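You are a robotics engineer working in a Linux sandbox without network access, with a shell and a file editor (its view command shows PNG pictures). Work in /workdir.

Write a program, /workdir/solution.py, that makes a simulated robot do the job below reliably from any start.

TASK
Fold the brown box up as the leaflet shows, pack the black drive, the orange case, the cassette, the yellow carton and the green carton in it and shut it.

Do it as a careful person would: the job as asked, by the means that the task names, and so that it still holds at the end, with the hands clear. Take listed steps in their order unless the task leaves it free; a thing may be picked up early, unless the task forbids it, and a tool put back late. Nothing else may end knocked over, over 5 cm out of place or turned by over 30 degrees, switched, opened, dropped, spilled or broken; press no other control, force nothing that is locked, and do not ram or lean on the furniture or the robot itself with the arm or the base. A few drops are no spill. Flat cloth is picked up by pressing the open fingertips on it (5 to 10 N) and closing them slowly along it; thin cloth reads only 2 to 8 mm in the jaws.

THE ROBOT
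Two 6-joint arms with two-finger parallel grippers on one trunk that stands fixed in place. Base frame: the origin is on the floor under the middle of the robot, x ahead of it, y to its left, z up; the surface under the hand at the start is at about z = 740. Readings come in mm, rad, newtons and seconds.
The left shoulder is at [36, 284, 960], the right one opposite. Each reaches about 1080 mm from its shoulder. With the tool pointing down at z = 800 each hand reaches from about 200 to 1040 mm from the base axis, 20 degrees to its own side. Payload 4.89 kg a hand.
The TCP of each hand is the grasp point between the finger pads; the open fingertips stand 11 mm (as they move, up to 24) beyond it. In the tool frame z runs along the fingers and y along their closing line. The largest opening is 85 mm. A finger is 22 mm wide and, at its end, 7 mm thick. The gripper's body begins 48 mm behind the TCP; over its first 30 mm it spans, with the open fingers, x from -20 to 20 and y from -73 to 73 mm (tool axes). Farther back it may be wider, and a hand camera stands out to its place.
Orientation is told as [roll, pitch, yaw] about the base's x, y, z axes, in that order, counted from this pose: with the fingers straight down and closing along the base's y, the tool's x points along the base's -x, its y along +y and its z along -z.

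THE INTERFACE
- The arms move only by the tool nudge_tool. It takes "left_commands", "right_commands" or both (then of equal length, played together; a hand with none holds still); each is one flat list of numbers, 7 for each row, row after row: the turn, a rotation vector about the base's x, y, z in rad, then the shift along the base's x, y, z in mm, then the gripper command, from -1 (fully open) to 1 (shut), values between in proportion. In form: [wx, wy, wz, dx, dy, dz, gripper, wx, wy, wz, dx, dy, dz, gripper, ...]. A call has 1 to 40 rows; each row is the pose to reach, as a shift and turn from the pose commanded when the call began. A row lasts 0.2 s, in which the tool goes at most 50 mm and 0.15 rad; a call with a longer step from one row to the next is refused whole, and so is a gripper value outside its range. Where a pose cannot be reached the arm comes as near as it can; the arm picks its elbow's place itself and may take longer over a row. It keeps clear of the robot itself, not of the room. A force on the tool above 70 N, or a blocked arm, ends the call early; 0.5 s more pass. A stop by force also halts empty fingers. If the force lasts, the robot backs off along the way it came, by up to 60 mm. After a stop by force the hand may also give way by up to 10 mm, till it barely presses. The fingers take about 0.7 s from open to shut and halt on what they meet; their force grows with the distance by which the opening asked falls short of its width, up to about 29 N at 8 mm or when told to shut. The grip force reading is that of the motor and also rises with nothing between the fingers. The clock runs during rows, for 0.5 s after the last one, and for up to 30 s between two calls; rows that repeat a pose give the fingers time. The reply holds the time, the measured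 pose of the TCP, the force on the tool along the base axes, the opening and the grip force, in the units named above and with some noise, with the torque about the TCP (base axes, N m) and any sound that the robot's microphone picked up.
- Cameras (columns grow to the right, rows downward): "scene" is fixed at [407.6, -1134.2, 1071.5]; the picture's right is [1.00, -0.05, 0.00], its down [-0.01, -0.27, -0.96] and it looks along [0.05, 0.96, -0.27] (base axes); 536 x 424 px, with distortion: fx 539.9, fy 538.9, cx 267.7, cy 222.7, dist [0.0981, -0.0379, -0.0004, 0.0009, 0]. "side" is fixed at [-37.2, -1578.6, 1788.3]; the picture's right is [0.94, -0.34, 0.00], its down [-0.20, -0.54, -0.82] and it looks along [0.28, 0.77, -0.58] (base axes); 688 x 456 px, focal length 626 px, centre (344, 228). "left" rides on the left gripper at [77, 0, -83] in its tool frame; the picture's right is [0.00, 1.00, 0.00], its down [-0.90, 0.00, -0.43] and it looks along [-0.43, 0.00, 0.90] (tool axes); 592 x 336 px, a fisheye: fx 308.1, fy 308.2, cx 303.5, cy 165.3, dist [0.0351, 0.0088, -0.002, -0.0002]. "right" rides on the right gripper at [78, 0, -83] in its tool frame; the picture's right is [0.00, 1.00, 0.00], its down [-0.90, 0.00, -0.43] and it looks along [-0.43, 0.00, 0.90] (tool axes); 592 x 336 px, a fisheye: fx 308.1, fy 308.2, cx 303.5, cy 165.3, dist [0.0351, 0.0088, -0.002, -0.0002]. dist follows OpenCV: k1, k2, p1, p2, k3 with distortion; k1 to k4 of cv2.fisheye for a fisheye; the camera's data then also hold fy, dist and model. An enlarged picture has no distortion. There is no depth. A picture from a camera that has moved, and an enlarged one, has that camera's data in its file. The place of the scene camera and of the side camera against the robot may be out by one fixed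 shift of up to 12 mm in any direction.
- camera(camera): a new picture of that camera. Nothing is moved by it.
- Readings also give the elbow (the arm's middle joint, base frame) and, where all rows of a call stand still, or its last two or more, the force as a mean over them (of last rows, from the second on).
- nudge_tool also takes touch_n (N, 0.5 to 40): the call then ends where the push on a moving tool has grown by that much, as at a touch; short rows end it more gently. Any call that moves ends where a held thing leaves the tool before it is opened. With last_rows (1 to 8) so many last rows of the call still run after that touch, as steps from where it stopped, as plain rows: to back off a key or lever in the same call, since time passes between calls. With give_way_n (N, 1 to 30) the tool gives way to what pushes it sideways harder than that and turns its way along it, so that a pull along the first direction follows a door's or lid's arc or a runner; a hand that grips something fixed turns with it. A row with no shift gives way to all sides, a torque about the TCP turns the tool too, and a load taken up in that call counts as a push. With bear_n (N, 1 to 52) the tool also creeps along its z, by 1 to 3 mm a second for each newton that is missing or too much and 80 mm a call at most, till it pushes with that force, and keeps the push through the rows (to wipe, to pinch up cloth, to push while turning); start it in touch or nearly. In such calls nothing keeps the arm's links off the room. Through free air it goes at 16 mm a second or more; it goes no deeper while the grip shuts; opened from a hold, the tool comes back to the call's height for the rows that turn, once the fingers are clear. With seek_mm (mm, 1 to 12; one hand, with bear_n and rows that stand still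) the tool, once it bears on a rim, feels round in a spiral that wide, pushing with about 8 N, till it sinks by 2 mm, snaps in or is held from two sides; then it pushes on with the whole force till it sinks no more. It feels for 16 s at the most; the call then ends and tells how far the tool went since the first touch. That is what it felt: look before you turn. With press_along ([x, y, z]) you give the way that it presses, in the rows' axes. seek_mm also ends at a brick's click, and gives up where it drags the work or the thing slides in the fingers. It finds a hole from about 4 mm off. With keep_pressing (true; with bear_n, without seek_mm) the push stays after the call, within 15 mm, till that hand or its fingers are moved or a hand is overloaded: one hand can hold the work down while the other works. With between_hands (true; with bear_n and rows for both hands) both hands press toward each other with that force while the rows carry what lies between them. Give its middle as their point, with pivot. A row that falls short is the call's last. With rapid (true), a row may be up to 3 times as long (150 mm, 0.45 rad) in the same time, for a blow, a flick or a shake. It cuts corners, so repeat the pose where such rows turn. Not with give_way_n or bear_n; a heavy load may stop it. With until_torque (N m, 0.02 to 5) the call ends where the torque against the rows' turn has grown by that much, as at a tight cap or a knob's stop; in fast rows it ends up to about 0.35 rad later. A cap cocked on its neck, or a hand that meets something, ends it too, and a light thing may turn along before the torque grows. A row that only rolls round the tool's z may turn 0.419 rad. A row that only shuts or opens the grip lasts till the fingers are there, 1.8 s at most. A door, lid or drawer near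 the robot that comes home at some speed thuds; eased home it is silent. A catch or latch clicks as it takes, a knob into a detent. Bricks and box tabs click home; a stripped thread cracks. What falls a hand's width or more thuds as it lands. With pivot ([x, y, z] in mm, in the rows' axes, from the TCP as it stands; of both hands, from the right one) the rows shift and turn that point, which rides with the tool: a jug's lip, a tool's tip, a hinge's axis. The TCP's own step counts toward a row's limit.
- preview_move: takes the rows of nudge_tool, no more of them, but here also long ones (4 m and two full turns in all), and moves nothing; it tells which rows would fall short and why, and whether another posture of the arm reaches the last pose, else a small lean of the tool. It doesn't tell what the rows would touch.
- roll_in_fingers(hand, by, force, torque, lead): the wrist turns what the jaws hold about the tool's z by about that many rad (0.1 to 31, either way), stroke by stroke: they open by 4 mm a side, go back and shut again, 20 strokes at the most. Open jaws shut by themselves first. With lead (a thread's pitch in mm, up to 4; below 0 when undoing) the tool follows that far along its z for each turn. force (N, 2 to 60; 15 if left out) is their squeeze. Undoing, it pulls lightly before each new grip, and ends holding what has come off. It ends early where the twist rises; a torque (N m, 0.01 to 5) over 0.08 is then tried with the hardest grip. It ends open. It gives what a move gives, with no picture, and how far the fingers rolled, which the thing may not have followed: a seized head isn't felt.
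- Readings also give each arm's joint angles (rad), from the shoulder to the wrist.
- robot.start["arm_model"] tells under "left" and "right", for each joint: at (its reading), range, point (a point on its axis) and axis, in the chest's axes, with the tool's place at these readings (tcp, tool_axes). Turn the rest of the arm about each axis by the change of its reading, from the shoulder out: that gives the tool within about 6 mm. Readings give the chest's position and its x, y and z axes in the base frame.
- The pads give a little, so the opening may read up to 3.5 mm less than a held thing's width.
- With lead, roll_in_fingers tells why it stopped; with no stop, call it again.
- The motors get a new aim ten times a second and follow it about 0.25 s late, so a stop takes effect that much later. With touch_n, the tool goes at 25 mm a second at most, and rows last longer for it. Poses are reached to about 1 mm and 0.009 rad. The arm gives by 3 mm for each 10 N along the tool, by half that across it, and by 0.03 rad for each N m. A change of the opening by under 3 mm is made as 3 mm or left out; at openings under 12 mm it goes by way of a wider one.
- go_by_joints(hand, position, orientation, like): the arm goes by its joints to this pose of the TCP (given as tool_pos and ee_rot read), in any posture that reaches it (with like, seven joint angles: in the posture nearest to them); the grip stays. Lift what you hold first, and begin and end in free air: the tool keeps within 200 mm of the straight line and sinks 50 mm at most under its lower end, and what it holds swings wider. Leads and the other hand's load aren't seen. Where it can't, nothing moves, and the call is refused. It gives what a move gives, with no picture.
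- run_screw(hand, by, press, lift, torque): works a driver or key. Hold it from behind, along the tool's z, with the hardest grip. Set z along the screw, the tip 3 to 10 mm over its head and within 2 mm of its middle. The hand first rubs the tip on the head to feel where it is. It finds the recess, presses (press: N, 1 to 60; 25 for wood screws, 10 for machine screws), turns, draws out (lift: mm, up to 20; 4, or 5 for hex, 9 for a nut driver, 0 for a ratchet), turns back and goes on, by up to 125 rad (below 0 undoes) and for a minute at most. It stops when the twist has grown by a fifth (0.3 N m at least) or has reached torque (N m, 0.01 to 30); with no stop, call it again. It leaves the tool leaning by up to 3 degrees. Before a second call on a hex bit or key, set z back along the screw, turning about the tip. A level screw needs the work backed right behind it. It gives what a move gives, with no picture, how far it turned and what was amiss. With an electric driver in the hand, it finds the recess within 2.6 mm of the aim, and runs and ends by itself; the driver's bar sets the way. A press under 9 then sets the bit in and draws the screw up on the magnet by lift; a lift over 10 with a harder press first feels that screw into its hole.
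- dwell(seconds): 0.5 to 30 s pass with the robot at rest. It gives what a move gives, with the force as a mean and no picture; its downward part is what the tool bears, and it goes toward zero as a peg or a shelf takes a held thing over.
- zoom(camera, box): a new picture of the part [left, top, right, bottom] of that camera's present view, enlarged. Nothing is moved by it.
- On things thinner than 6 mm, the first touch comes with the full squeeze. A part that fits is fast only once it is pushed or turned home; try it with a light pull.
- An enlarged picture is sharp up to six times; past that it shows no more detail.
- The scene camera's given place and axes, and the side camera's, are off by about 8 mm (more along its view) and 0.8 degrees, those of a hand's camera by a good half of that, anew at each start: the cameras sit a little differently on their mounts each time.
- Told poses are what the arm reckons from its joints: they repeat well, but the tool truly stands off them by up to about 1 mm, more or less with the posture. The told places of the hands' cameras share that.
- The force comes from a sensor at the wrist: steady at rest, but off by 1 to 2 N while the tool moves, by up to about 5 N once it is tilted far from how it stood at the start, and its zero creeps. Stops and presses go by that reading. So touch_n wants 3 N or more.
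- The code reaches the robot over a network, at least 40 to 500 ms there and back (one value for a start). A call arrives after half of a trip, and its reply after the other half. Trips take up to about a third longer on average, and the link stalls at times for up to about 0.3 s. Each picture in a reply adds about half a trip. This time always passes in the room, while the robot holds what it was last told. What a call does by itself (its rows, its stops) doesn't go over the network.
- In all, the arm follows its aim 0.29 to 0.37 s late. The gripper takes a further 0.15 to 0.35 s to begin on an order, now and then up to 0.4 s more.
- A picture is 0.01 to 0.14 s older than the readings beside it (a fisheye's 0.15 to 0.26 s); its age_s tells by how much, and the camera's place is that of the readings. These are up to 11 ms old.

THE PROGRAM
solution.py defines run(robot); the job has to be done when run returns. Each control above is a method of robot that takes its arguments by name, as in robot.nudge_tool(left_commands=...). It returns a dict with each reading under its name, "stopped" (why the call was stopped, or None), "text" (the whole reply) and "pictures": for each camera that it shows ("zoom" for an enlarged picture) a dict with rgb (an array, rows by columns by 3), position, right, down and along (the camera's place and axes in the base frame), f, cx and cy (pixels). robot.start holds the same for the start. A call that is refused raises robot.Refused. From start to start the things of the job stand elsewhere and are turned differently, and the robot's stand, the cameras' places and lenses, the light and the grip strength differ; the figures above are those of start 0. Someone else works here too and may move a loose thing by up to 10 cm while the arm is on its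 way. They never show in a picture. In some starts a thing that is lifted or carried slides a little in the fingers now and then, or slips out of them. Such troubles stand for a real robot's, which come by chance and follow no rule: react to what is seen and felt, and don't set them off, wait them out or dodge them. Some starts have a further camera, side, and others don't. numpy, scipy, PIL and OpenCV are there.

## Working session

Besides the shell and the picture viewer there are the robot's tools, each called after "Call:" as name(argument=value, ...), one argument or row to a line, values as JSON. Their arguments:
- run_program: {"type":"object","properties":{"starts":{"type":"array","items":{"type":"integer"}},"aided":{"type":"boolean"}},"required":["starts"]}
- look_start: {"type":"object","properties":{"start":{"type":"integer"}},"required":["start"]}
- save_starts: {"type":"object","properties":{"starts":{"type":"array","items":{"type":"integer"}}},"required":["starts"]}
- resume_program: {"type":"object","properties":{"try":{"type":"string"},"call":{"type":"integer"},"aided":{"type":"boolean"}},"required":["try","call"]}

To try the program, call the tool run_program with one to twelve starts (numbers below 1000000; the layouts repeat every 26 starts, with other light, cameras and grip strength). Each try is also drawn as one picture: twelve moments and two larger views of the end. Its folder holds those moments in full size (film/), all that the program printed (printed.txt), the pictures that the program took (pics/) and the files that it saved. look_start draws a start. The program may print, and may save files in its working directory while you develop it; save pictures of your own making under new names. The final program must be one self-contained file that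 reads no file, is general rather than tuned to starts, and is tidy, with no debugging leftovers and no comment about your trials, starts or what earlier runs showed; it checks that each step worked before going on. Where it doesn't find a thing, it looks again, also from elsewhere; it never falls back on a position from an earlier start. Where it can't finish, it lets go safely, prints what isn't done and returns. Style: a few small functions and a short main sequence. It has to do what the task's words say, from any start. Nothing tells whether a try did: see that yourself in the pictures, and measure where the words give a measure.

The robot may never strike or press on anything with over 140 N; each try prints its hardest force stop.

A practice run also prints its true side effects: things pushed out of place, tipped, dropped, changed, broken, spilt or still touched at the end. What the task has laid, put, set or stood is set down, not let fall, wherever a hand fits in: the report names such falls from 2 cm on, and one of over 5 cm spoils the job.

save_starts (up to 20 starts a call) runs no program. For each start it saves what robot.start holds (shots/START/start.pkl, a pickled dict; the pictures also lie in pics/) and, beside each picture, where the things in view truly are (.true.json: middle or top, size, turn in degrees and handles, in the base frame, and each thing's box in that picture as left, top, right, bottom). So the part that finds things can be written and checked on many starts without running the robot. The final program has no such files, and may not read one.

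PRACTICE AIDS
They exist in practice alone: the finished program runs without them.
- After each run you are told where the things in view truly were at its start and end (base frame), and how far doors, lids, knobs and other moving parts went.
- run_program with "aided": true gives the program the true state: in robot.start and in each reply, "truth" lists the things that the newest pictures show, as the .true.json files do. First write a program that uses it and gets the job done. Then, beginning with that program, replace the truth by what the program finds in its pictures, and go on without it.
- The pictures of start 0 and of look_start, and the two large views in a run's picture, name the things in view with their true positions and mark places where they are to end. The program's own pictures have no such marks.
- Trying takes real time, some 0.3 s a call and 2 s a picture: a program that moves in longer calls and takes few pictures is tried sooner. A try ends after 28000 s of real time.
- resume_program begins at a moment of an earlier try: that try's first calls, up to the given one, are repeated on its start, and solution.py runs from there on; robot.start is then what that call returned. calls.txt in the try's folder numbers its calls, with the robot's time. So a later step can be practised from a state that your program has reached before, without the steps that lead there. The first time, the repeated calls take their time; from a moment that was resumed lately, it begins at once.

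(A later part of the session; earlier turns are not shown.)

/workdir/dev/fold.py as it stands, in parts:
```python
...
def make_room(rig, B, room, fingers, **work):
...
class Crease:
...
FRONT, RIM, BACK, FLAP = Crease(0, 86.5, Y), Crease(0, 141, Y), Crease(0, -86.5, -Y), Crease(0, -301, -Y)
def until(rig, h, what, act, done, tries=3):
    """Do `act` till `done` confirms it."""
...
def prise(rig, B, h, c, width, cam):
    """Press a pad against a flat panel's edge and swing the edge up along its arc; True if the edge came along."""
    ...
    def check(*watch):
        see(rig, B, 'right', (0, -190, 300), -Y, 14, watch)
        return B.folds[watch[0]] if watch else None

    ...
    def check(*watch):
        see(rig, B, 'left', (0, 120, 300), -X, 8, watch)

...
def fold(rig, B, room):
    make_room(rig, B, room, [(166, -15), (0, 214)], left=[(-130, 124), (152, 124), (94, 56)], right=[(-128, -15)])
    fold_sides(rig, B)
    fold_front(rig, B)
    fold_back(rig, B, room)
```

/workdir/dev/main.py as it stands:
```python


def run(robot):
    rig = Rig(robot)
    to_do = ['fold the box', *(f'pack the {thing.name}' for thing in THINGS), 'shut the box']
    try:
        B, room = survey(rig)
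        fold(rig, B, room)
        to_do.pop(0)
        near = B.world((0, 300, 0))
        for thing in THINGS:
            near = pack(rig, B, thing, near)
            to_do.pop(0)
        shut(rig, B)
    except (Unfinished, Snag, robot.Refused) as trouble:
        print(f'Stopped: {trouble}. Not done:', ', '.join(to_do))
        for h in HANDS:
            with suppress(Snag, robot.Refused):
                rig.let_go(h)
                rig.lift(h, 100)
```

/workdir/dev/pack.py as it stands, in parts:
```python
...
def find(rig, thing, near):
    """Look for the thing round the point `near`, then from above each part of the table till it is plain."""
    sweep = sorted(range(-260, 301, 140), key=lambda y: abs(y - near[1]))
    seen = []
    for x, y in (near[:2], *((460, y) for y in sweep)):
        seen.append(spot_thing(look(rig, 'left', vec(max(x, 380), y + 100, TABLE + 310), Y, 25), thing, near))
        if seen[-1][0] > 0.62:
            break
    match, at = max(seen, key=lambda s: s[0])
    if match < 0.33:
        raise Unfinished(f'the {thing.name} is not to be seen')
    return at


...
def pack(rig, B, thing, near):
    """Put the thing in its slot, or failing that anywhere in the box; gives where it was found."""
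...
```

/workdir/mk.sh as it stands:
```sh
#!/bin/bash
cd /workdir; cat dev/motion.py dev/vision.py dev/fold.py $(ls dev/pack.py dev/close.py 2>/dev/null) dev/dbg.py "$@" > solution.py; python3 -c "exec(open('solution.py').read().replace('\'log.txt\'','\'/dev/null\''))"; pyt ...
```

```bash
cd /workdir && cat dev/vision.py
```

```text
# ---------------------------------------------------------------- the box's shape

T = 1.4  # half the card's thickness


def mirrored(*half):
    return [*half, *((-x, y) for x, y in half[::-1])]


# Each panel: its parent, a point of its crease, the way it points when flat, and its outline on the flat blank.
PANELS = {
    'base': (None, (0, 0), Y, mirrored((96.5, -86.5), (96.5, 86.5))),
    'front': ('base', (0, 86.5), Y, mirrored((98, 86.5), (98, 137.6))),
    'rim': ('front', (0, 137.6), Y, mirrored((94, 137.6), (94, 144.3))),
    'inner': ('rim', (0, 144.3), Y, mirrored((94, 144.3), (91, 194), (70, 194), (70, 197), (36, 197), (36, 194))),
    'back': ('base', (0, -86.5), -Y, mirrored((96, -86.5), (96, -138))),
    'lid': ('back', (0, -138), -Y, mirrored((92, -138), (92, -301))),
    'flap': ('lid', (0, -301), -Y, mirrored((88, -301), (76, -343.5))),
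}
for s in (-1, 1):
    PANELS['side', s] = 'base', (s * 96.5, 0), s * X, vec((96.5, -83), (147.5, -83), (147.5, 83), (96.5, 83)) * (s, 1)
    PANELS['wing', s] = 'lid', (s * 92, 0), s * X, vec(
        (92, -143), (103, -146), (114, -156), (125, -172), (135, -192), (135, -278), (92, -295)) * (s, 1)
    for e in (-1, 1):
        PANELS['ear', s, e] = ('side', s), (0, e * 83), e * Y, vec(
            (99.5, 83), (146, 83), (146, 121), (135.5, 142), (99.5, 142)) * (s, e)


def ring(corners, step):
    """The outline through these corners, with a point every `step` or so."""
    corners = np.array(corners, float)
    return np.concatenate([np.linspace(a, b, int(np.linalg.norm(b - a) / step) + 1, endpoint=False)
                           for a, b in zip(corners, np.roll(corners, -1, 0))])


RINGS = {name: ring([(x, y, T) for x, y in panel[3]], 8) for name, panel in PANELS.items()}


def box_faces(frame, folds):
    """The outline of each panel in the room, for these crease angles."""
    place = {None: (frame.R, frame.o)}
    for name, (parent, crease, way, _) in PANELS.items():
        (R, t), o, Q = place[parent], vec(*crease, T), turn(vec(way[1], -way[0], 0), folds.get(name, 0))
        place[name] = R @ Q, R @ (o - Q @ o) + t
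    return [RINGS[name] @ place[name][0].T + place[name][1] for name in PANELS]


class Box(Frame):
    """The box's frame, and the angle of each crease that has been bent."""

    def __init__(self, x, y, yaw):
        super().__init__(x, y, yaw)
        self.folds = {}

    def faces(self, folds=()):
        return box_faces(self, {**self.folds, **dict(folds)})


# ---------------------------------------------------------------- seeing

class View:
    """A picture from a hand's camera; `mount` corrects the told place of the camera (mm and degrees)."""

    def __init__(self, picture, mount):
        self.data, self.mount = picture, mount
        self.told = np.array([picture['right'], picture['down'], picture['along']])
        self.rgb = cv2.GaussianBlur(picture['rgb'].astype(np.float32), (0, 0), 0.8)
        red, _, blue = cv2.split(self.rgb)
        self.warm, self.light = (red - blue) / (red + blue + 15), self.rgb.mean(2)

    def project(self, points):
        c = self.data
        q = ((points - c['position']) @ self.told.T - self.mount[:3]) @ turn(self.mount[3:], 1)
        r = np.hypot(q[..., 0], q[..., 1]) + 1e-9
        a = np.minimum(np.arctan2(r, q[..., 2]), 1.7)
        s = a * np.polyval([*c['dist'][::-1], 1], a * a) / r
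        return q[..., :2] * s[..., None] * (c['f'], c['fy']) + (c['cx'], c['cy'])

    def cover(self, faces, scale=1):
        mask = np.zeros(np.multiply(self.light.shape, scale), np.uint8)
        for face in faces:
            cv2.fillPoly(mask, [np.round(((self.project(face) + 0.5) * scale - 0.5) * 16).astype(np.int32)], 1, shift=4)
        return mask

    def own_fingers(self):
        """The part of the picture that the shut gripper hides."""
        row, col = np.indices(self.light.shape) / len(self.light)
        return (row > 0.73) | (row > 0.53) & (abs(col - col.mean()) < 0.22)

    def white(self):
        """The table's colour in this picture."""
        bright = self.light > 0.6 * np.percentile(self.light, 92)
        pale = bright & (self.warm < np.percentile(self.warm[bright], 10) + 0.09)
        return np.median(self.rgb[pale & (self.light >= np.median(self.light[pale]))], 0)

    def cardness(self, faces=None):
        """Per pixel: 1 on card, -1 on the table (as it looks round `faces`), NaN on dark things such as the fingers."""
        white = self.white()
        lit, table = self.light > 0.4 * white.mean(), (white[0] - white[2]) / (white[0] + white[2] + 15)
        if faces:
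            away = cv2.distanceTransform(1 - self.cover(faces), cv2.DIST_L2, 3)
            table = np.median(np.r_[self.warm[lit & (away > 10) & (away < 40) & (self.warm < table + 0.2)], table])
        warm = self.warm - table
        card = np.percentile(np.r_[warm[(warm > 0.1) & (warm < 0.4)], 0.22], 35)
        likeness = np.clip(2 * warm / card - 1, -1.2, 1.2).astype(np.float32)
        return np.where(~lit & (likeness < 0), np.nan, likeness)

    def likeness(self, colour):
        """Per pixel: about 1 where it has this colour (shares of red, green and blue; None for black), else -1."""
        rgb = self.rgb / self.white()
        tint = (rgb + 0.02) / (rgb + 0.02).sum(2, keepdims=True) - 1 / 3
        if colour is None:
            match = 0.5 - 2.2 * np.log(rgb.max(2) / 0.42 + 0.02) - 10 * np.maximum(0, np.linalg.norm(tint, axis=2) - 0.05)
        else:
            way = vec(*colour) - 1 / 3
            match = (tint @ way - 1.5 * np.linalg.norm(np.cross(tint, way), axis=2)) / (way @ way)
        return np.clip(2 * match - 1, -2, 2).astype(np.float32)


def pick(image, uv, outside=np.nan):
    uv = uv.astype(np.float32)
    return cv2.remap(image, uv[..., 0], uv[..., 1], cv2.INTER_LINEAR, borderValue=outside)


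def look(rig, h, place=None, cam=-X, tilt=0):
    """A picture with the hand's camera at `place`, on the side `cam` of the fingers and tilted towards them."""
    if place is not None:
        R = leaning(cam, tilt - 25.5)
        with suppress(Snag):
            rig.travel(h, Pose(place - R @ vec(77, 0, -83), R, 0), rest=2)
    return View(rig.robot.camera(camera=h)['pictures'][h], rig.mount[h])


def level(z, mm):
    """A grid of points at the height z over the whole table; its rows run along x."""
    return np.dstack(np.broadcast_arrays(np.arange(100, 900, mm)[:, None], np.arange(-800, 500, mm), z))


def search(view, likeness, stencil, z, mm, yaws):
    """Where on the level z a stencil fits best: its score, and x, y and yaw."""
    grid, half = level(z, mm), len(stencil) // 2
    plan, found = np.pad(np.nan_to_num(pick(likeness, view.project(grid))), half), []
    for yaw in yaws:
        turned = cv2.warpAffine(stencil, cv2.getRotationMatrix2D((half, half), yaw, 1), stencil.shape)
        score = cv2.matchTemplate(plan, turned, cv2.TM_CCORR)
        found.append((score.max(), (*grid.reshape(-1, 3)[score.argmax(), :2], yaw)))
    return max(found)


def midpoints(faces):
    return np.concatenate([(face + np.roll(face, -1, 0)) / 2 for face in faces])


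def silhouette(view, faces, likeness, reach):
    """The model's outline points that are in sight, their normals, and where an edge is seen near each (or NaN)."""
    uv = view.project(midpoints(faces))
    way = np.concatenate([np.roll(p, -1, 0) - p for p in map(view.project, faces)])
    length = np.linalg.norm(way, axis=1)
    normal = way[:, ::-1] * (1, -1) / (length[:, None] + 1e-9)

    def across(px):
        return uv[:, None] + np.reshape(px, (-1, 1)) * normal[:, None]

    covered = pick(view.cover(faces, 3), across([-4, -1.2, 1.2, 4]) * 3 + 1, 1) > 0
    plus, minus = covered[:, 0] & ~covered[:, 2:].any(1), covered[:, 3] & ~covered[:, :2].any(1)
    normal[minus] *= -1
    px = np.arange(-reach - 3, reach + 3.1, 0.5)
    windows = np.lib.stride_tricks.sliding_window_view(pick(likeness, across(px)), 13, 1)
    drop = windows @ np.r_[np.ones(6), 0, -np.ones(6)] / 12
    shown = np.flatnonzero((plus | minus) & (length > 1.5) & np.isfinite(drop[:, 2 * reach]))
    px, drop = px[6:-6], np.nan_to_num(drop)
    best = drop.max(1, keepdims=True)
    peak = np.maximum(drop - 0.8 * best, 0) * (abs(px - px[drop.argmax(1), None]) < 2.1) + 1e-9
    offset = np.where(best[:, 0] > 0.35, peak @ px / peak.sum(1), np.nan)
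    return shown, normal[shown], (uv + normal * offset[:, None])[shown]


def fit(views, likeness, model, start, spread, reaches=(12, 7, 4, 3)):
    """Adjust the parameters of `model` till its outline lies on the edges seen; also gives the share that does."""
    start, spread = np.array(start, float), np.array(spread, float)
    p = start
    for reach in reaches:
        matches = [silhouette(v, model(p), like, reach) for v, like in zip(views, likeness)]

        def misses(q):
            points = midpoints(model(q))
            return np.nan_to_num(np.concatenate(
                [((v.project(points[i]) - seen) * n).sum(1) for v, (i, n, seen) in zip(views, matches)]), nan=99)

        for _ in range(3):
            miss = misses(p)
            J = np.column_stack([(misses(p + d) - miss) / 0.01 for d in np.diag(0.01 * spread)])
            weighted = J.T * 0.3 / (1 + (4 * miss / reach) ** 2)
            p = p - spread * np.linalg.solve(weighted @ J + np.eye(len(p)), weighted @ miss + (p - start) / spread)
    miss = abs(misses(p))
    return p, (miss < 2).sum() / max(len(miss), 25)


def spot_box(view, folds):
    """Search the whole picture for the box."""
    mask = np.zeros((151, 151), np.float32)
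    for face in box_faces(Frame(0, 0, 0), folds):
        cv2.fillPoly(mask, [np.round(face[:, 1::-1] / 5 + 75).astype(np.int32)], 1)
    stencil = (1.5 * mask - 0.5 * cv2.dilate(mask, np.ones((7, 7)))) / mask.sum()
    return search(view, view.cardness(), stencil, TABLE + 20 * bool(folds), 5, range(-90, 90, 3))


def track_box(view, B, watch):
    """Update the box's frame and creases from a picture; those in `watch` may stand at any angle."""
    likeness = view.cardness(B.faces())
    folds, weight = dict(B.folds), np.nan_to_num(likeness)
    for name in watch:
        folds[name] = max(range(0, 106, 5), key=lambda a: (view.cover(box_faces(B, {**folds, name: a})) * weight).sum())
    p, share = fit([view], [likeness], lambda p: box_faces(Frame(*p[:3]), dict(zip(folds, p[3:]))),
                   [*B.o[:2], B.yaw, *folds.values()], [5, 5, 2] + [15 if name in watch else 2 for name in folds])
    if share > 0.55:
        B.place(*p[:3])
        B.folds.update(zip(folds, p[3:]))
    return share > 0.55


def see(rig, B, h, place, cam, tilt=0, watch=()):
    """Look at the box from `place` (box frame); if it isn't where it was, search for it from higher up."""
    if track_box(look(rig, h, B.world(place), B.R @ cam, tilt), B, watch):
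        return
    for x in (-100, -20, -170):
        view = look(rig, h, B.world((x, place[1], 400)), -X, 20)
        if track_box(view, B, watch):
            return
        moved = Box(*spot_box(view, B.folds)[1])
        moved.folds = B.folds
        if track_box(view, moved, watch):
            return B.place(*moved.o[:2], moved.yaw)
    raise Unfinished('the box is not to be seen')
```

```bash
cd /workdir && cat dev/fold.py dev/close.py
```

```text
# ---------------------------------------------------------------- getting ready

def park(rig, B, h):
    rig.travel(h, B.pose(330 * OWN_SIDE[h] + vec(0, 0, 290), leaning(unit(OWN_SIDE[h] - X), 0)))


def calibrate(rig, B):
    """Look at the blank from several sides to correct its frame and the cameras' places; the views, if they agree."""
    views = []
    for h, plan in (('right', ((0, 0, 55, 0), (60, -70, 0, 0), (0, -210, -90, 0))),
                    ('left', ((-45, -10, -55, 22), (-70, 70, 0, 20), (0, 140, 90, 16)))):
        for x, y, side, tilt in plan:
            views.append(look(rig, h, B.world((x, y, 310)), B.R @ turn(Z, -side) @ -X, tilt))
        park(rig, B, h)

    def model(p):
        rig.mount['left'][:], rig.mount['right'][:] = p[3:9], p[9:]
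        return box_faces(Frame(*p[:3]), {})

    p, share = fit(views, [v.cardness(B.faces()) for v in views], model, [*B.o[:2], B.yaw] + [0] * 12,
                   [15, 15, 4] + [4, 4, 4, 0.5, 0.5, 0.5] * 2, (16, 10, 6, 4, 3))
    B.place(*p[:3])
    model(p * (share > 0.85))
    return views if share > 0.85 else None


def map_room(B, views):
    """A function that tells how far points on the table lie from the nearest thing other than the box."""
    grid, taken = level(TABLE, 3), False
    for view in views:
        rough = cv2.morphologyEx(view.light, cv2.MORPH_GRADIENT, np.ones((3, 3))) / view.white().mean()
        rough[view.own_fingers() | (cv2.dilate(view.cover(B.faces()), np.ones((11, 11))) > 0)] = 0
        taken = taken | (pick(rough, view.project(grid), 0) > 0.12)
    taken = cv2.morphologyEx(np.uint8(taken), cv2.MORPH_CLOSE, cv2.getStructuringElement(cv2.MORPH_ELLIPSE, (15, 15)))
    distance = 3 * (cv2.distanceTransform(1 - taken, cv2.DIST_L2, 5) - cv2.distanceTransform(taken, cv2.DIST_L2, 5))
    return lambda points: pick(distance, (points - grid[0, 0])[None, :, 1::-1] / 3, 0)[0]


def survey(rig):
    """Find the flat blank; gives it, and the map of the free room round it."""
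    for h in HANDS:
        rig.lift(h, 60)
    rig.travel('left', Pose(vec(480, 280, TABLE + 330), leaning(-X, 0), 0))
    for x, y in ((490, -280), (620, -280), (400, -280), (490, -450), (490, -100)):
        view = look(rig, 'right', vec(x, y, TABLE + 450))
        score, place = spot_box(view, {})
        B = Box(*place)
        views = score > 0.6 and calibrate(rig, B)
        if views:
            return B, map_room(B, [view, *views])
    raise Unfinished('the flat box is not to be seen')


def best_place(B, room, fingers, work):
    """The nearest place for the box with room round it and at `fingers`, and each hand's `work` in its reach."""
    outline = B.local(np.concatenate(B.faces()))[:, :2]
    points = [*outline[(outline[:, 0] > -50) | (outline[:, 1] > 100)],
              *(p + vec(*d) for p in fingers for d in itertools.product((-6, 0, 6), repeat=2))]
    points, work = np.array(points) @ (X, Y), {h: np.array(work[h]) @ (X, Y) for h in HANDS}
    start = vec(*B.o[:2], B.yaw)

    def cost(p):
        F = Frame(*p)
        crowding = 2 * np.maximum(0, 9 - room(F.world(points)))
        faults = np.concatenate([crowding, *(strain(h, F.world(work[h])) for h in HANDS)])
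        return faults @ faults + np.linalg.norm((p - start) * (1, 1, 3))

    def descend(p):
        for _ in range(60):
            p = min(p + steps, key=cost)
        return p

    steps = np.array(list(itertools.product((0, -3, 3), (0, -3, 3), (0, -1, 1) if B.folds else (0,))))
    return Frame(*min(descend(start), descend(start + (0, 70 if B.folds else -40, 0)), key=cost))


def slide(rig, B, goal):
    """Drag the flat blank under the fingertips, or the box by its front wall."""
    def on_wall(frame, gap):
        return frame.pose(vec(0, 82.5, 25), leaning(-X, 0)).shifted(0, gap)

    if B.folds:
        rig.travel('left', on_wall(B, 50))
        rig.move('left', on_wall(B, 0), rest=2)
        rig.move('left', on_wall(goal, 0), speed=70)
        rig.move('left', on_wall(goal, 40))
    else:
        rig.travel('left', B.pose(vec(0, 50, 8), leaning(-X, 0), 85))
        rig.bear('left', 9, -Z, 8)
        rig.move('left', rig.aim['left'].shifted(1.2 * (goal.o - B.o)), speed=30, bear_n=9)
    B.place(*goal.o[:2], goal.yaw)


def make_room(rig, B, room, fingers, **work):
    for _ in range(3):
        goal = best_place(B, room, fingers, work)
        if np.linalg.norm(goal.world((0, -200, 0)) - B.world((0, -200, 0))) < 5:
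            return
        park(rig, B, 'right')
        with suppress(Snag):
            slide(rig, B, goal)
        rig.let_go('left')
        see(rig, B, 'left', (-30, 30, 300), -X, 12)


# ---------------------------------------------------------------- folding

class Crease:
    """A fold line through (x, y) on the blank, whose panel points along `out` when flat."""

    def __init__(self, x, y, out):
        self.o, self.out = vec(x, y, T), out

    def along(self, deg):
        return self.out * np.cos(np.radians(deg)) + Z * np.sin(np.radians(deg))

    def at(self, deg, r, off=0.0):
        """The point r from the crease on the panel folded by `deg`, and `off` beyond its outer face's side."""
        return self.o + r * self.along(deg) + off * self.along(deg - 90)


FRONT, RIM, BACK, FLAP = Crease(0, 86.5, Y), Crease(0, 141, Y), Crease(0, -86.5, -Y), Crease(0, -301, -Y)


def until(rig, h, what, act, done, tries=3):
    """Do `act` till `done` confirms it."""
    for _ in range(tries):
        try:
            act()
        except Snag:
            rig.let_go(h)
        if done():
            return
    raise Unfinished(what)


def hold(rig, B, h, y, lean=20, check=lambda: None):
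    """Pin the card to the table with shut fingers, so that it can't slide; again if `check` finds it elsewhere."""
    for _ in range(3):
        was = B.o
        rig.travel(h, B.pose(vec(0, y, 7), leaning(OWN_SIDE[h], lean), at=(11, 0, 0)))
        rig.bear(h, 35, -Z, 6, keep_pressing=True)
        check()
        if np.linalg.norm(B.o - was) < 12:
            return
        rig.lift(h)


def pad(B, c, cam, p, lean, gap):
    """The pose with the tip of the outer finger's pad at p, facing the crease; the wrist leans outwards."""
    R = axes(-c.along(90 - lean), cam)
    return B.pose(p, R, gap, at=(0, np.sign(R[:, 1] @ c.out) * gap / 2, 0))


def prise(rig, B, h, c, width, cam):
    """Press a pad against a flat panel's edge and swing the edge up along its arc; True if the edge came along."""
    def outside(z):
        return pad(B, c, cam, c.at(0, width + 7) + (z - T) * Z, 3, 85)

    rig.travel(h, outside(4), rest=2)
    free = rig.force(h)
    rig.move(h, outside(-2.5), speed=8, rest=3)
    rig.move(h, rig.aim[h].shifted(Z * 0.3 * ((rig.force(h) - free)[2] - 1.5)))
    rig.bear(h, 16, B.R @ -c.out, 12)
    start, r = rig.aim[h], width - 4.5
    rig.move(h, *[start.shifted(B.R @ (c.at(a, r) - c.at(0, r))) for a in range(5, 71, 5)], speed=35, rest=2)
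    carried = np.linalg.norm(rig.force(h) - free) > 3.5
    rig.move(h, rig.aim[h].shifted(B.R @ (c.at(40, width + 12) - c.at(70, r))), speed=60)
    rig.resync(h)
    return carried


def push_over(rig, B, h, c, width, cam, angle):
    """Push a raised panel almost flat the other way, so that it springs back no further than upright."""
    def on(a):
        p = c.at(a, width, T) - 9 * c.along(75) if a < 75 else c.at(a, width - 9, T)
        return pad(B, c, cam, p, np.interp(a, (25, 105), (2, 15)), 60)

    first = on(max(21, angle - 12)).shifted(B.R @ c.out * 6)
    rig.move(h, first.shifted(Z * 15), first, speed=100)
    rig.move(h, *map(on, np.linspace(max(25, angle - 8), 163, 16)), speed=70, rest=24)
    rig.move(h, *map(on, np.linspace(163, 70, 6)), speed=120)


def stand_up(rig, B, h, name, c, width, cam, check):
    """Crease a panel so that it stands upright by itself; `check` looks at the box and gives the panel's angle."""
    def act():
        angle = B.folds.get(name, 0)
        if angle > 15:
            rig.travel(h, pad(B, c, cam, c.at(0, width + 8) + 70 * Z, 2, 60))
        elif not any(prise(rig, B, h, c, width, cam) for _ in range(2)):
            return
        push_over(rig, B, h, c, width, cam, max(angle, 33))

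    until(rig, h, f'the {name} does not stand', act, lambda: check() > 80, 4)


def fold_sides(rig, B):
    def check(*watch):
        see(rig, B, 'right', (0, -190, 300), -Y, 14, watch)
        return B.folds[watch[0]] if watch else None

    hold(rig, B, 'left', 60, 20, check)
    for s in (1, -1):
        B.folds.update({('ear', s, e): -25 for e in (-1, 1)})
        stand_up(rig, B, 'right', ('side', s), Crease(96.5 * s, -15, s * X), 51, -Y, lambda: check(('side', s)))
    rig.lift('left')


def fold_ears(rig, B, h):
    """Sweep each ear at this hand's end inwards, then squeeze it towards its side wall to set the crease."""
    end = int(OWN_SIDE[h][1])

    def sweep(s):
        def at(x, y, gap, z=22):
            return B.pose(vec(s * x, end * y, z), leaning(OWN_SIDE[h], 0), gap)

        rig.travel(h, at(152, 124, 0))
        rig.move(h, at(100, 124, 0), at(80, 118, 0), at(66, 109, 0), speed=70)
        rig.move(h, at(94, 109, 56), speed=40, rest=1)
        rig.move(h, at(94, 56, 56), speed=70)
        rig.move(h, at(86.5, 56, 25), speed=20, rest=26)
        rig.move(h, at(94, 66, 56), at(94, 112, 56), at(94, 118, 56, 100), speed=120)

    def turned_in(name):
        see(rig, B, h, (0, end * 190, 300), OWN_SIDE[h], 14, [name])
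        if B.folds[name] > 15:
            B.folds[name] = 88
        return B.folds[name] > 15

    for s in (1, -1):
        until(rig, h, 'an ear does not stay in', lambda: sweep(s), lambda: turned_in(('ear', s, end)))


def roll_in(rig, B):
    """Scoop the front wall upright and close the fingers on it, turning the inner wall down inside it."""
    def outer(y, z, lean, gap=85):
        return pad(B, FRONT, -X, vec(-10, y, z), lean, gap)

    def inner(y, z, lean):
        return outer(88, z - (88 - y) * np.tan(np.radians(lean)), lean, (88 - y) / np.cos(np.radians(lean)))

    rig.travel('left', outer(165, 70, 25), outer(150, 35, 25), outer(135, 10, 25))
    rig.move('left', outer(118, 22, 25), outer(106, 33, 28), outer(88, 39, 30), speed=70)
    for y, z, lean in ((43, 65, 30), (48, 49, 20), (54, 37, 10), (63, 27, 3), (71, 22, 0), (78.5, 21, 0)):
        rig.move('left', inner(y, z, lean), speed=30, rest=1)


def lock_tabs(rig, B):
    """Press on the doubled wall, which the left hand holds upright, till its tabs snap into the base."""
    R = leaning(-Y, 22)
    rig.lift('right', 70)
    rig.move('right', B.pose(vec(76, 40, 85), R), B.pose(vec(76, 83, 75), R), B.pose(vec(76, 83, 66), R), speed=100)
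    for force in (20, 35, 48):
        rig.bear('right', force, -Z, 8, keep_pressing=True)
    rig.move('left', rig.aim['left'].shifted(0, 30), rest=5)
    rig.lift('right', 30)
    rig.move('right', B.pose(vec(60, -20, 120), R), B.pose(vec(0, -120, 140), R))
    rig.lift('left', 100)


def fold_front(rig, B):
    def check(*watch):
        see(rig, B, 'left', (0, 120, 300), -X, 8, watch)

    def inner_bend():
        check('inner')
        return B.folds['inner'] + B.folds['rim']

    def raised():
        check('front')
        return B.folds['front'] > 15

    def roll():
        hold(rig, B, 'right', -45)
        roll_in(rig, B)
        lock_tabs(rig, B)

    def locked():
        B.folds.update(rim=90, inner=90)
        check('front')
        return B.folds['front'] > 72

    rig.travel('left', B.pose(vec(0, 170, 150), leaning(Y, 0)))
    hold(rig, B, 'right', -45, 20, check)
    fold_ears(rig, B, 'left')
    B.folds['rim'] = 12
    stand_up(rig, B, 'left', 'inner', RIM, 53, -X, inner_bend)
    until(rig, 'left', 'the front wall does not rise', lambda: prise(rig, B, 'left', FRONT, 58.5, -X), raised, 4)
    rig.lift('right')
    until(rig, 'left', 'the front wall does not lock', roll, locked)


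def raise_lid(rig, B):
    """Pinch the raised flap and swing the lid up, to crease the back wall; then let the lid down to rest."""
    def pinch(a, lean, gap=0):
        return B.pose(BACK.at(a, 213) + 18.6 * BACK.along(90 + lean), axes(-BACK.along(90 + lean), -X), gap)

    def behind(y, z, gap):
        return pad(B, FLAP, -X, vec(0, y, z), 0, gap)

    rig.travel('right', behind(-350, 10, 50))
    rig.move('right', behind(-332, 16, 50), behind(-318, 20, 40), behind(-302.5, 20, 30), speed=70)
    rig.move('right', pinch(0, 0), speed=40, rest=4)
    rig.move('right', *[pinch(a, a * 0.45) for a in range(6, 73, 6)], speed=120, rest=15)
    rig.move('right', *[pinch(a, a - 40) for a in (60, 45, 34)], speed=120)
    rig.move('right', pinch(34, -6, 50), speed=40, rest=3)
    rig.lift('right', 60)


def fold_back(rig, B, room):
    def check(*watch):
        see(rig, B, 'right', (20, -225, 320), -X, 0, watch)
        return B.folds[watch[0]] if watch else None

    def fold_wing(s):
        hold(rig, B, 'left', -155, 20, check)
        stand_up(rig, B, 'right', ('wing', s), Crease(92 * s, -245, s * X), 43, -Y, lambda: check(('wing', s)))

    make_room(rig, B, room, [(156, -124), (154, -245), (-85, 105), (85, 105)], left=[(0, -72)], right=[(-152, -124), (0, -310)])
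    hold(rig, B, 'left', 45, 10, check)
    fold_ears(rig, B, 'right')
    rig.travel('right', B.pose(vec(0, -330, 200), leaning(-Y, 0)))
    rig.lift('left')
    fold_wing(1)
    rig.lift('left')
    make_room(rig, B, room, [(0, -362), (-85, 105), (85, 105)], left=[(0, -72), (60, -55)], right=[(-116, -245), (-20, -380)])
    fold_wing(-1)
    until(rig, 'right', 'the flap does not rise', lambda: prise(rig, B, 'right', FLAP, 42, -X), lambda: check('flap') > 18, 4)
    rig.lift('left')
    hold(rig, B, 'left', 55, 12)
    B.folds.update(flap=48, lid=0)
    until(rig, 'right', 'the lid does not rise', lambda: raise_lid(rig, B), lambda: check('back') > 15)
    rig.lift('left')
    park(rig, B, 'right')


def fold(rig, B, room):
    make_room(rig, B, room, [(166, -15), (0, 214)], left=[(-130, 124), (152, 124), (94, 56)], right=[(-128, -15)])
    fold_sides(rig, B)
    fold_front(rig, B)
    fold_back(rig, B, room)

# ---------------------------------------------------------------- shutting

def lid_at(wall, bend, r, off=T):
    """The point r along the lid's outer face, with the back wall and the lid at these angles."""
    return BACK.at(wall, 51.5) + r * BACK.along(wall + bend) + off * BACK.along(wall + bend - 90)


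def back_up(rig, B, h, x):
    """Stand the shut fingers against the wall at this hand's end, so that the box can't slide that way."""
    def at(y, z):
        return B.pose(x * X + y * OWN_SIDE[h] + z * Z, leaning(OWN_SIDE[h], 25), at=(-11, 0, 0))

    rig.travel(h, at(115, 110), at(100, 40))
    rig.move(h, at(88.5, 40), speed=30)


def bring_lid(rig, B):
    """Push the lid from behind, up and over, till it stands 20 degrees ajar; the right hand keeps it there."""
    def on_lid(wall, bend):
        return B.pose(lid_at(wall, bend, 140) + 55 * X, leaning(-Y, 43), at=(-11, 0, 0))

    back_up(rig, B, 'left', 55)
    under = on_lid(12, 0)
    rig.travel('right', under.shifted(B.R @ vec(0, -90, 130)), under.shifted(B.R @ vec(0, -60, 60)), under, clear=220)
    rig.move('right', *[on_lid(min(a, 90), max(a - 90, 0)) for a in range(24, 139, 6)], speed=120)
    rig.move('left', rig.aim['left'].shifted(B.R @ vec(0, 60, 40)), B.pose(vec(-35, 150, 150), leaning(-X, 0), 85))
    rig.move('right', on_lid(90, 58), on_lid(90, 67), speed=80)
    B.folds.update(back=90, lid=69)


def tuck_flap(rig, B):
    """With one left finger on the lid, bend the flap in with the other and lower both behind the front wall."""
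    def straddle(ajar, bend, r=29):
        outer = lid_at(90, 90 - ajar, 163, 0) + r * FRONT.along(ajar - bend) + T * FRONT.along(90 + ajar - bend)
        span = outer - lid_at(90, 90 - ajar, 106)
        gap = np.linalg.norm(span)
        return B.pose(outer - 35 * X, axes(np.cross(span, X), -X), gap, at=(0, gap / 2, 0))

    rig.move('left', straddle(20, 42).shifted(Z * 40), straddle(20, 42), speed=100)
    rig.move('right', rig.aim['right'].shifted(B.R @ vec(0, -20, 40)))
    back_up(rig, B, 'right', -35)
    rig.move('left', *[straddle(20, bend) for bend in (55, 70, 85, 98)], straddle(19, 113), speed=30, rest=2)
    rig.move('left', straddle(12.5, 111), speed=20, rest=1)
    rig.move('left', straddle(9, 45, 24), speed=30, rest=1)
    rig.lift('left', 40)


def press_lid(rig, B):
    rig.move('left', B.pose(vec(0, 55, 110), leaning(-X, 0)), rest=2)
    rig.move('left', B.pose(vec(0, 55, 53), leaning(-X, 0)), speed=30, rest=5)
    rig.lift('left', 80)


def shut(rig, B):
    def act():
        see(rig, B, 'left', (-30, 110, 340), -X, 12, ('back', 'lid') if B.folds['lid'] > 20 else ())
        bring_lid(rig, B)
        track_box(look(rig, 'left', B.world((-70, 120, 260)), B.R @ -X, 12), B, ())
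        tuck_flap(rig, B)
        press_lid(rig, B)
        rig.move('right', rig.aim['right'].shifted(B.R @ vec(0, -40, 0)), speed=60)

    def closed():
        park(rig, B, 'left')
        park(rig, B, 'right')
        B.folds.update(back=88, lid=92, flap=88)
        if track_box(look(rig, 'right', B.world((0, -230, 320)), B.R @ -Y, 42), B, ['lid']) and B.folds['lid'] > 86:
            return True
        park(rig, B, 'right')
        B.folds.update(back=75, lid=45, flap=58)

    until(rig, 'left', 'the lid does not stay shut', act, closed)
```

```bash
cd /workdir; cat summ.sh; ls; ls runs 2>/dev/null | tail -5
```

```text
#!/bin/bash
# summ.sh RUNNO : one line per start
for d in $(ls -d runs/$1_start* | sort -V); do
  echo "$(basename $d) t=$(grep '^#' $d/log.txt | tail -1 | cut -d' ' -f1,2) minshare=$(grep SEE $d/log.txt | awk '$2!="at"{print $2}' | sort -n | head -1) prise=$(grep -c ' prise .*' $d/log.txt) takes=$(grep ' take L' $d/log.txt | wc -l) notfound=$(grep -c 'NOT FOUND' $d/log.txt) reach=$(grep -c 'short by' $d/log.txt) thud=$(grep -c thud $d/log.txt) stops=$(grep STOP $d/log.txt | grep -vc 'held thing') | $(tr '\n' ' ' < $d/printed.txt | cut -c1-200)"
done
dev
dry.py
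lib.py
mk.sh
mont.py
old
pics
plot_lay.py
res.py
runs
shots
show.sh
solution.py
start0
summ.sh
t1.py
t2.py
t_false.py
t_inner.py
t_item.py
t_item2.py
t_map.py
t_q.py
t_room.py
t_show.py
t_shut.py
t_th.py
t_track.py
t_view.py
tab.py
vt.py
031_start36
031_start37
031_start38
031_start39
032_start9
```

```bash
cd /workdir && python3 - <<'E'
import re
p='dev/fold.py'; s=open(p).read()
s=s.replace("until(rig, h, f'the {name} does not stand', act, lambda: check() > 80, 4)","until(rig, h, f'the {np.ravel(name)[0]} panel does not stand', act, lambda: check() > 80, 4)")
s=s.replace("""    make_room(rig, B, room, [(156, -124), (154, -245), (-85, 105), (85, 105)], left=[(0, -72)], right=[(-152, -124), (0, -310)])
""","""    ahead = [(-85, 105), (85, 105)]
    make_room(rig, B, room, [(156, -124), (154, -245), *ahead], left=[(0, -72)], right=[(-152, -124), (0, -310)])
""")
s=s.replace("""    make_room(rig, B, room, [(0, -362), (-85, 105), (85, 105)], left=[(0, -72), (60, -55)], right=[(-116, -245), (-20, -380)])
""","""    make_room(rig, B, room, [(0, -362), *ahead], left=[(0, -72), (60, -55)], right=[(-116, -245), (-20, -380)])
""")
s=s.replace("""    until(rig, 'right', 'the flap does not rise', lambda: prise(rig, B, 'right', FLAP, 42, -X), lambda: check('flap') > 18, 4)
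""","""    until(rig, 'right', 'the flap does not rise',
          lambda: prise(rig, B, 'right', FLAP, 42, -X), lambda: check('flap') > 18, 4)
""")
open(p,'w').write(s)
p='dev/pack.py'; s=open(p).read()
s=s.replace("if seen[-1][0] > 0.62:","if seen[-1][0] > (0.55 if thing.colour else 0.62):")
open(p,'w').write(s)
E
./mk.sh dev/main.py; awk 'length>120{print FILENAME": "FNR": "length}' dev/motion.py dev/vision.py dev/fold.py dev/pack.py dev/close.py dev/main.py; cp -r dev old/dev_033
```

```text
dev/motion.py: 78: 124
dev/motion.py: 83: 123
dev/vision.py: 114: 122
```

Call:
run_program(
  starts=[31,35,36,38,40,41,42,43,44,46,47,48],
  aided=true,
)

```text
start 31: the program ran to its end; ended at 712 s after 331 calls; force stops 0; side effects: none; picture: runs/033_start31/film.png
truly, at the start (base frame, mm): brown box middle [468.0, -206.0, 741.0], turned 179.0 degrees; black drive middle [315.0, 40.0, 752.0], turned 94.0 degrees; brown box inside top [468.0, -208.0, 743.0], turned 179.0 degrees; orange case middle [301.0, 122.0, 752.0], turned 86.0 degrees; cassette middle [451.0, 122.0, 752.0], turned 93.0 degrees; yellow carton middle [454.0, 39.0, 757.0], turned 87.0 degrees; green carton middle [376.0, 102.0, 757.0], turned -177.0 degrees; brown box back wall middle [467.0, -318.0, 741.0], turned to -0.0 degrees (shut 90.0, open 0.0); green audio lead middle [611.0, 224.0, 746.0]; brown box left back ear middle [589.0, -319.0, 741.0], turned to 0.0 degrees (shut 90.0, open 0.0); red audio lead middle [611.0, 268.0, 746.0]; box leaflet middle [730.0, -435.0, 873.0], turned -105.0 degrees; blue audio lead middle [611.0, 312.0, 746.0]; brown box lid middle [466.0, -425.0, 741.0], turned to 0.0 degrees (shut 90.0, open 0.0); green audio plug middle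 [691.0, 210.0, 751.0], turned 90.0 degrees; brown box left lid wing middle [578.0, -430.0, 741.0], turned to 0.0 degrees (shut 90.0, open 0.0)
truly, at the end (base frame, mm): brown box middle [503.0, -195.0, 741.0], turned 173.0 degrees; black drive middle [461.0, -176.0, 751.0], turned 83.0 degrees; brown box inside top [503.0, -196.0, 743.0], turned 173.0 degrees; orange case middle [461.0, -236.0, 751.0], turned -7.0 degrees; cassette middle [546.0, -202.0, 751.0], turned 82.0 degrees; yellow carton middle [531.0, -251.0, 756.0], turned 83.0 degrees; green carton middle [544.0, -148.0, 756.0], turned 82.0 degrees; brown box back wall middle [492.0, -282.0, 767.0], turned to 87.5 degrees (shut 90.0, open 0.0); brown box lid middle [502.0, -202.0, 792.0], turned to 92.9 degrees (shut 90.0, open 0.0); brown box right back ear middle [425.0, -269.0, 767.0], turned to 89.4 degrees (shut 90.0, open 0.0); brown box left back ear middle [560.0, -286.0, 767.0], turned to 89.4 degrees (shut 90.0, open 0.0); brown box right lid wing middle [411.0, -187.0, 772.0], turned to 88.6 degrees (shut 90.0, open 0.0); brown box left lid wing middle [594.0, -210.0, 772.0], turned to 90.2 degrees (shut 90.0, open 0.0); brown box right side middle [407.0, -183.0, 767.0], turned to 89.6 degrees (shut 90.0, open 0.0); brown box left side middle [599.0, -207.0, 767.0], turned to 89.6 degrees (shut 90.0, open 0.0); brown box wall top middle [513.0, -112.0, 793.0], turned to 88.4 degrees (shut 90.0, open 0.0)
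truly, parts that move: brown box back wall turns from 90 (shut) to 0 (open) degrees: -0 at the start, -1.5 to 90.5 on the way, 87.5 at the end; brown box left back ear turns from 90 (shut) to 0 (open) degrees: 0 at the start, -60.5 to 150.8 on the way, 89.4 at the end; brown box lid turns from 90 (shut) to 0 (open) degrees: 0 at the start, -0.4 to 92.9 on the way, 92.9 at the end; brown box left lid wing turns from 90 (shut) to 0 (open) degrees: 0 at the start, 0 to 156.6 on the way, 90.2 at the end; brown box left side turns from 90 (shut) to 0 (open) degrees: 0 at the start, 0 to 155.5 on the way, 89.6 at the end; brown box right back ear turns from 90 (shut) to 0 (open) degrees: 0 at the start, -43.5 to 152.2 on the way, 89.4 at the end; brown box right lid wing turns from 90 (shut) to 0 (open) degrees: 0 at the start, 0 to 153.6 on the way, 88.6 at the end; brown box right side turns from 90 (shut) to 0 (open) degrees: 0 at the start, 0 to 150.7 on the way, 89.6 at the end

start 35: the program ran to its end; ended at 672 s after 295 calls; force stops 0; side effects: none; picture: runs/033_start35/film.png
truly, at the start (base frame, mm): brown box middle [456.0, -201.0, 741.0], turned -160.0 degrees; black drive middle [602.0, 195.0, 752.0], turned -71.0 degrees; brown box inside top [457.0, -202.0, 743.0], turned -160.0 degrees; orange case middle [636.0, 120.0, 752.0], turned -79.0 degrees; cassette middle [491.0, 82.0, 752.0], turned -72.0 degrees; yellow carton middle [468.0, 161.0, 757.0], turned -78.0 degrees; green carton middle [559.0, 120.0, 757.0], turned 18.0 degrees; brown box left back ear middle [609.0, -264.0, 741.0], turned to 0.0 degrees (shut 90.0, open 0.0); rushes tray middle [548.0, 138.0, 745.0], turned -74.0 degrees; box leaflet middle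 [829.0, -323.0, 873.0], turned -96.0 degrees; brown box left side middle [571.0, -159.0, 741.0], turned to 0.0 degrees (shut 90.0, open 0.0); brown box left lid wing middle [638.0, -371.0, 741.0], turned to 0.0 degrees (shut 90.0, open 0.0); brown box back wall middle [495.0, -306.0, 741.0], turned to -0.0 degrees (shut 90.0, open 0.0); brown box lid middle [531.0, -407.0, 741.0], turned to 0.0 degrees (shut 90.0, open 0.0); green audio lead middle [661.0, 324.0, 746.0]; brown box left front ear middle [533.0, -53.0, 741.0], turned to -0.0 degrees (shut 90.0, open 0.0)
truly, at the end (base frame, mm): brown box middle [465.0, -201.0, 741.0], turned -159.0 degrees; black drive middle [420.0, -204.0, 751.0], turned -69.0 degrees; brown box inside top [466.0, -202.0, 743.0], turned -159.0 degrees; orange case middle [448.0, -255.0, 751.0], turned -159.0 degrees; cassette middle [507.0, -187.0, 751.0], turned -69.0 degrees; yellow carton middle [517.0, -237.0, 756.0], turned -69.0 degrees; green carton middle [482.0, -142.0, 756.0], turned -70.0 degrees; brown box back wall middle [496.0, -283.0, 767.0], turned to 87.5 degrees (shut 90.0, open 0.0); brown box lid middle [468.0, -207.0, 792.0], turned to 92.9 degrees (shut 90.0, open 0.0); brown box right back ear middle [431.0, -303.0, 767.0], turned to 89.4 degrees (shut 90.0, open 0.0); brown box left back ear middle [559.0, -255.0, 767.0], turned to 89.4 degrees (shut 90.0, open 0.0); brown box right lid wing middle [381.0, -236.0, 772.0], turned to 90.3 degrees (shut 90.0, open 0.0); brown box left lid wing middle [553.0, -172.0, 772.0], turned to 90.4 degrees (shut 90.0, open 0.0); brown box right side middle [375.0, -234.0, 767.0], turned to 89.6 degrees (shut 90.0, open 0.0); brown box left side middle [556.0, -167.0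, 767.0], turned to 89.6 degrees (shut 90.0, open 0.0); brown box wall top middle [436.0, -122.0, 792.0], turned to 91.7 degrees (shut 90.0, open 0.0)
truly, parts that move: brown box left back ear turns from 90 (shut) to 0 (open) degrees: 0 at the start, -54.4 to 152.1 on the way, 89.4 at the end; brown box left side turns from 90 (shut) to 0 (open) degrees: 0 at the start, 0 to 153.7 on the way, 89.6 at the end; brown box left lid wing turns from 90 (shut) to 0 (open) degrees: 0 at the start, 0 to 156.6 on the way, 90.4 at the end; brown box back wall turns from 90 (shut) to 0 (open) degrees: -0 at the start, -0.6 to 90.5 on the way, 87.5 at the end; brown box lid turns from 90 (shut) to 0 (open) degrees: 0 at the start, -0.5 to 92.9 on the way, 92.9 at the end; brown box left front ear turns from 90 (shut) to 0 (open) degrees: -0 at the start, -54.4 to 150.4 on the way, 89.6 at the end; brown box front wall turns from 90 (shut) to 0 (open) degrees: -0 at the start, -0.1 to 90.5 on the way, 89.5 at the end; brown box right back ear turns from 90 (shut) to 0 (open) degrees: 0 at the start, -59.6 to 149.9 on the way, 89.4 at the end

start 36: the program ran to its end; ended at 744 s after 353 calls; force stops 0; side effects: none; picture: runs/033_start36/film.png
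truly, at the start (base frame, mm): brown box middle [408.0, -195.0, 741.0], turned 170.0 degrees; black drive middle [399.0, 69.0, 752.0], turned 101.0 degrees; brown box inside top [408.0, -197.0, 743.0], turned 170.0 degrees; orange case middle [375.0, 148.0, 752.0], turned 93.0 degrees; cassette middle [524.0, 166.0, 752.0], turned 100.0 degrees; yellow carton middle [536.0, 84.0, 757.0], turned 94.0 degrees; green carton middle [451.0, 137.0, 757.0], turned -170.0 degrees; blue audio plug middle [641.0, 348.0, 751.0], turned 90.0 degrees; yellow audio plug middle [641.0, 392.0, 751.0], turned 90.0 degrees; red audio plug middle [641.0, 304.0, 751.0], turned 90.0 degrees; blue audio plug middle [691.0, 372.0, 751.0], turned 90.0 degrees; audio lead tray middle [600.0, 338.0, 745.0], turned -90.0 degrees; red audio plug middle [691.0, 328.0, 751.0], turned 90.0 degrees; blue audio lead middle [561.0, 362.0, 746.0]; yellow audio plug middle [691.0, 416.0, 751.0], turned 90.0 degrees; yellow audio lead middle [561.0, 406.0, 746.0]
truly, at the end (base frame, mm): brown box middle [492.0, -163.0, 741.0], turned 175.0 degrees; black drive middle [450.0, -146.0, 751.0], turned 85.0 degrees; brown box inside top [492.0, -164.0, 743.0], turned 175.0 degrees; orange case middle [453.0, -205.0, 751.0], turned -5.0 degrees; cassette middle [535.0, -170.0, 751.0], turned 85.0 degrees; yellow carton middle [522.0, -219.0, 756.0], turned 85.0 degrees; green carton middle [532.0, -116.0, 756.0], turned 85.0 degrees; brown box back wall middle [484.0, -250.0, 767.0], turned to 87.5 degrees (shut 90.0, open 0.0); brown box lid middle [492.0, -170.0, 792.0], turned to 92.6 degrees (shut 90.0, open 0.0); brown box left back ear middle [553.0, -252.0, 767.0], turned to 89.4 degrees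 (shut 90.0, open 0.0); brown box right back ear middle [417.0, -240.0, 767.0], turned to 89.4 degrees (shut 90.0, open 0.0); brown box left lid wing middle [583.0, -175.0, 772.0], turned to 91.7 degrees (shut 90.0, open 0.0); brown box right lid wing middle [400.0, -158.0, 772.0], turned to 90.0 degrees (shut 90.0, open 0.0); brown box left side middle [589.0, -171.0, 767.0], turned to 89.6 degrees (shut 90.0, open 0.0); brown box right side middle [396.0, -154.0, 767.0], turned to 89.6 degrees (shut 90.0, open 0.0); brown box wall top middle [500.0, -79.0, 793.0], turned to 88.5 degrees (shut 90.0, open 0.0)
truly, parts that move: brown box left side turns from 90 (shut) to 0 (open) degrees: -0 at the start, -0 to 153.8 on the way, 89.6 at the end; brown box left back ear turns from 90 (shut) to 0 (open) degrees: 0 at the start, -54.9 to 151.3 on the way, 89.4 at the end; brown box back wall turns from 90 (shut) to 0 (open) degrees: 0 at the start, -1.5 to 90.5 on the way, 87.5 at the end; brown box right side turns from 90 (shut) to 0 (open) degrees: -0 at the start, -0 to 154 on the way, 89.6 at the end; brown box front wall turns from 90 (shut) to 0 (open) degrees: -0 at the start, -0.1 to 90.5 on the way, 89.4 at the end; brown box right back ear turns from 90 (shut) to 0 (open) degrees: 0 at the start, -55.5 to 151.7 on the way, 89.4 at the end; brown box wall top turns from 90 (shut) to 0 (open) degrees: 0 at the start, 0 to 95.1 on the way, 88.5 at the end; brown box left front ear turns from 90 (shut) to 0 (open) degrees: -0 at the start, -54.9 to 151.3 on the way, 89.6 at the end

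start 38: the program ran to its end; ended at 700 s after 323 calls; force stops 0; side effects: none; picture: runs/033_start38/film.png
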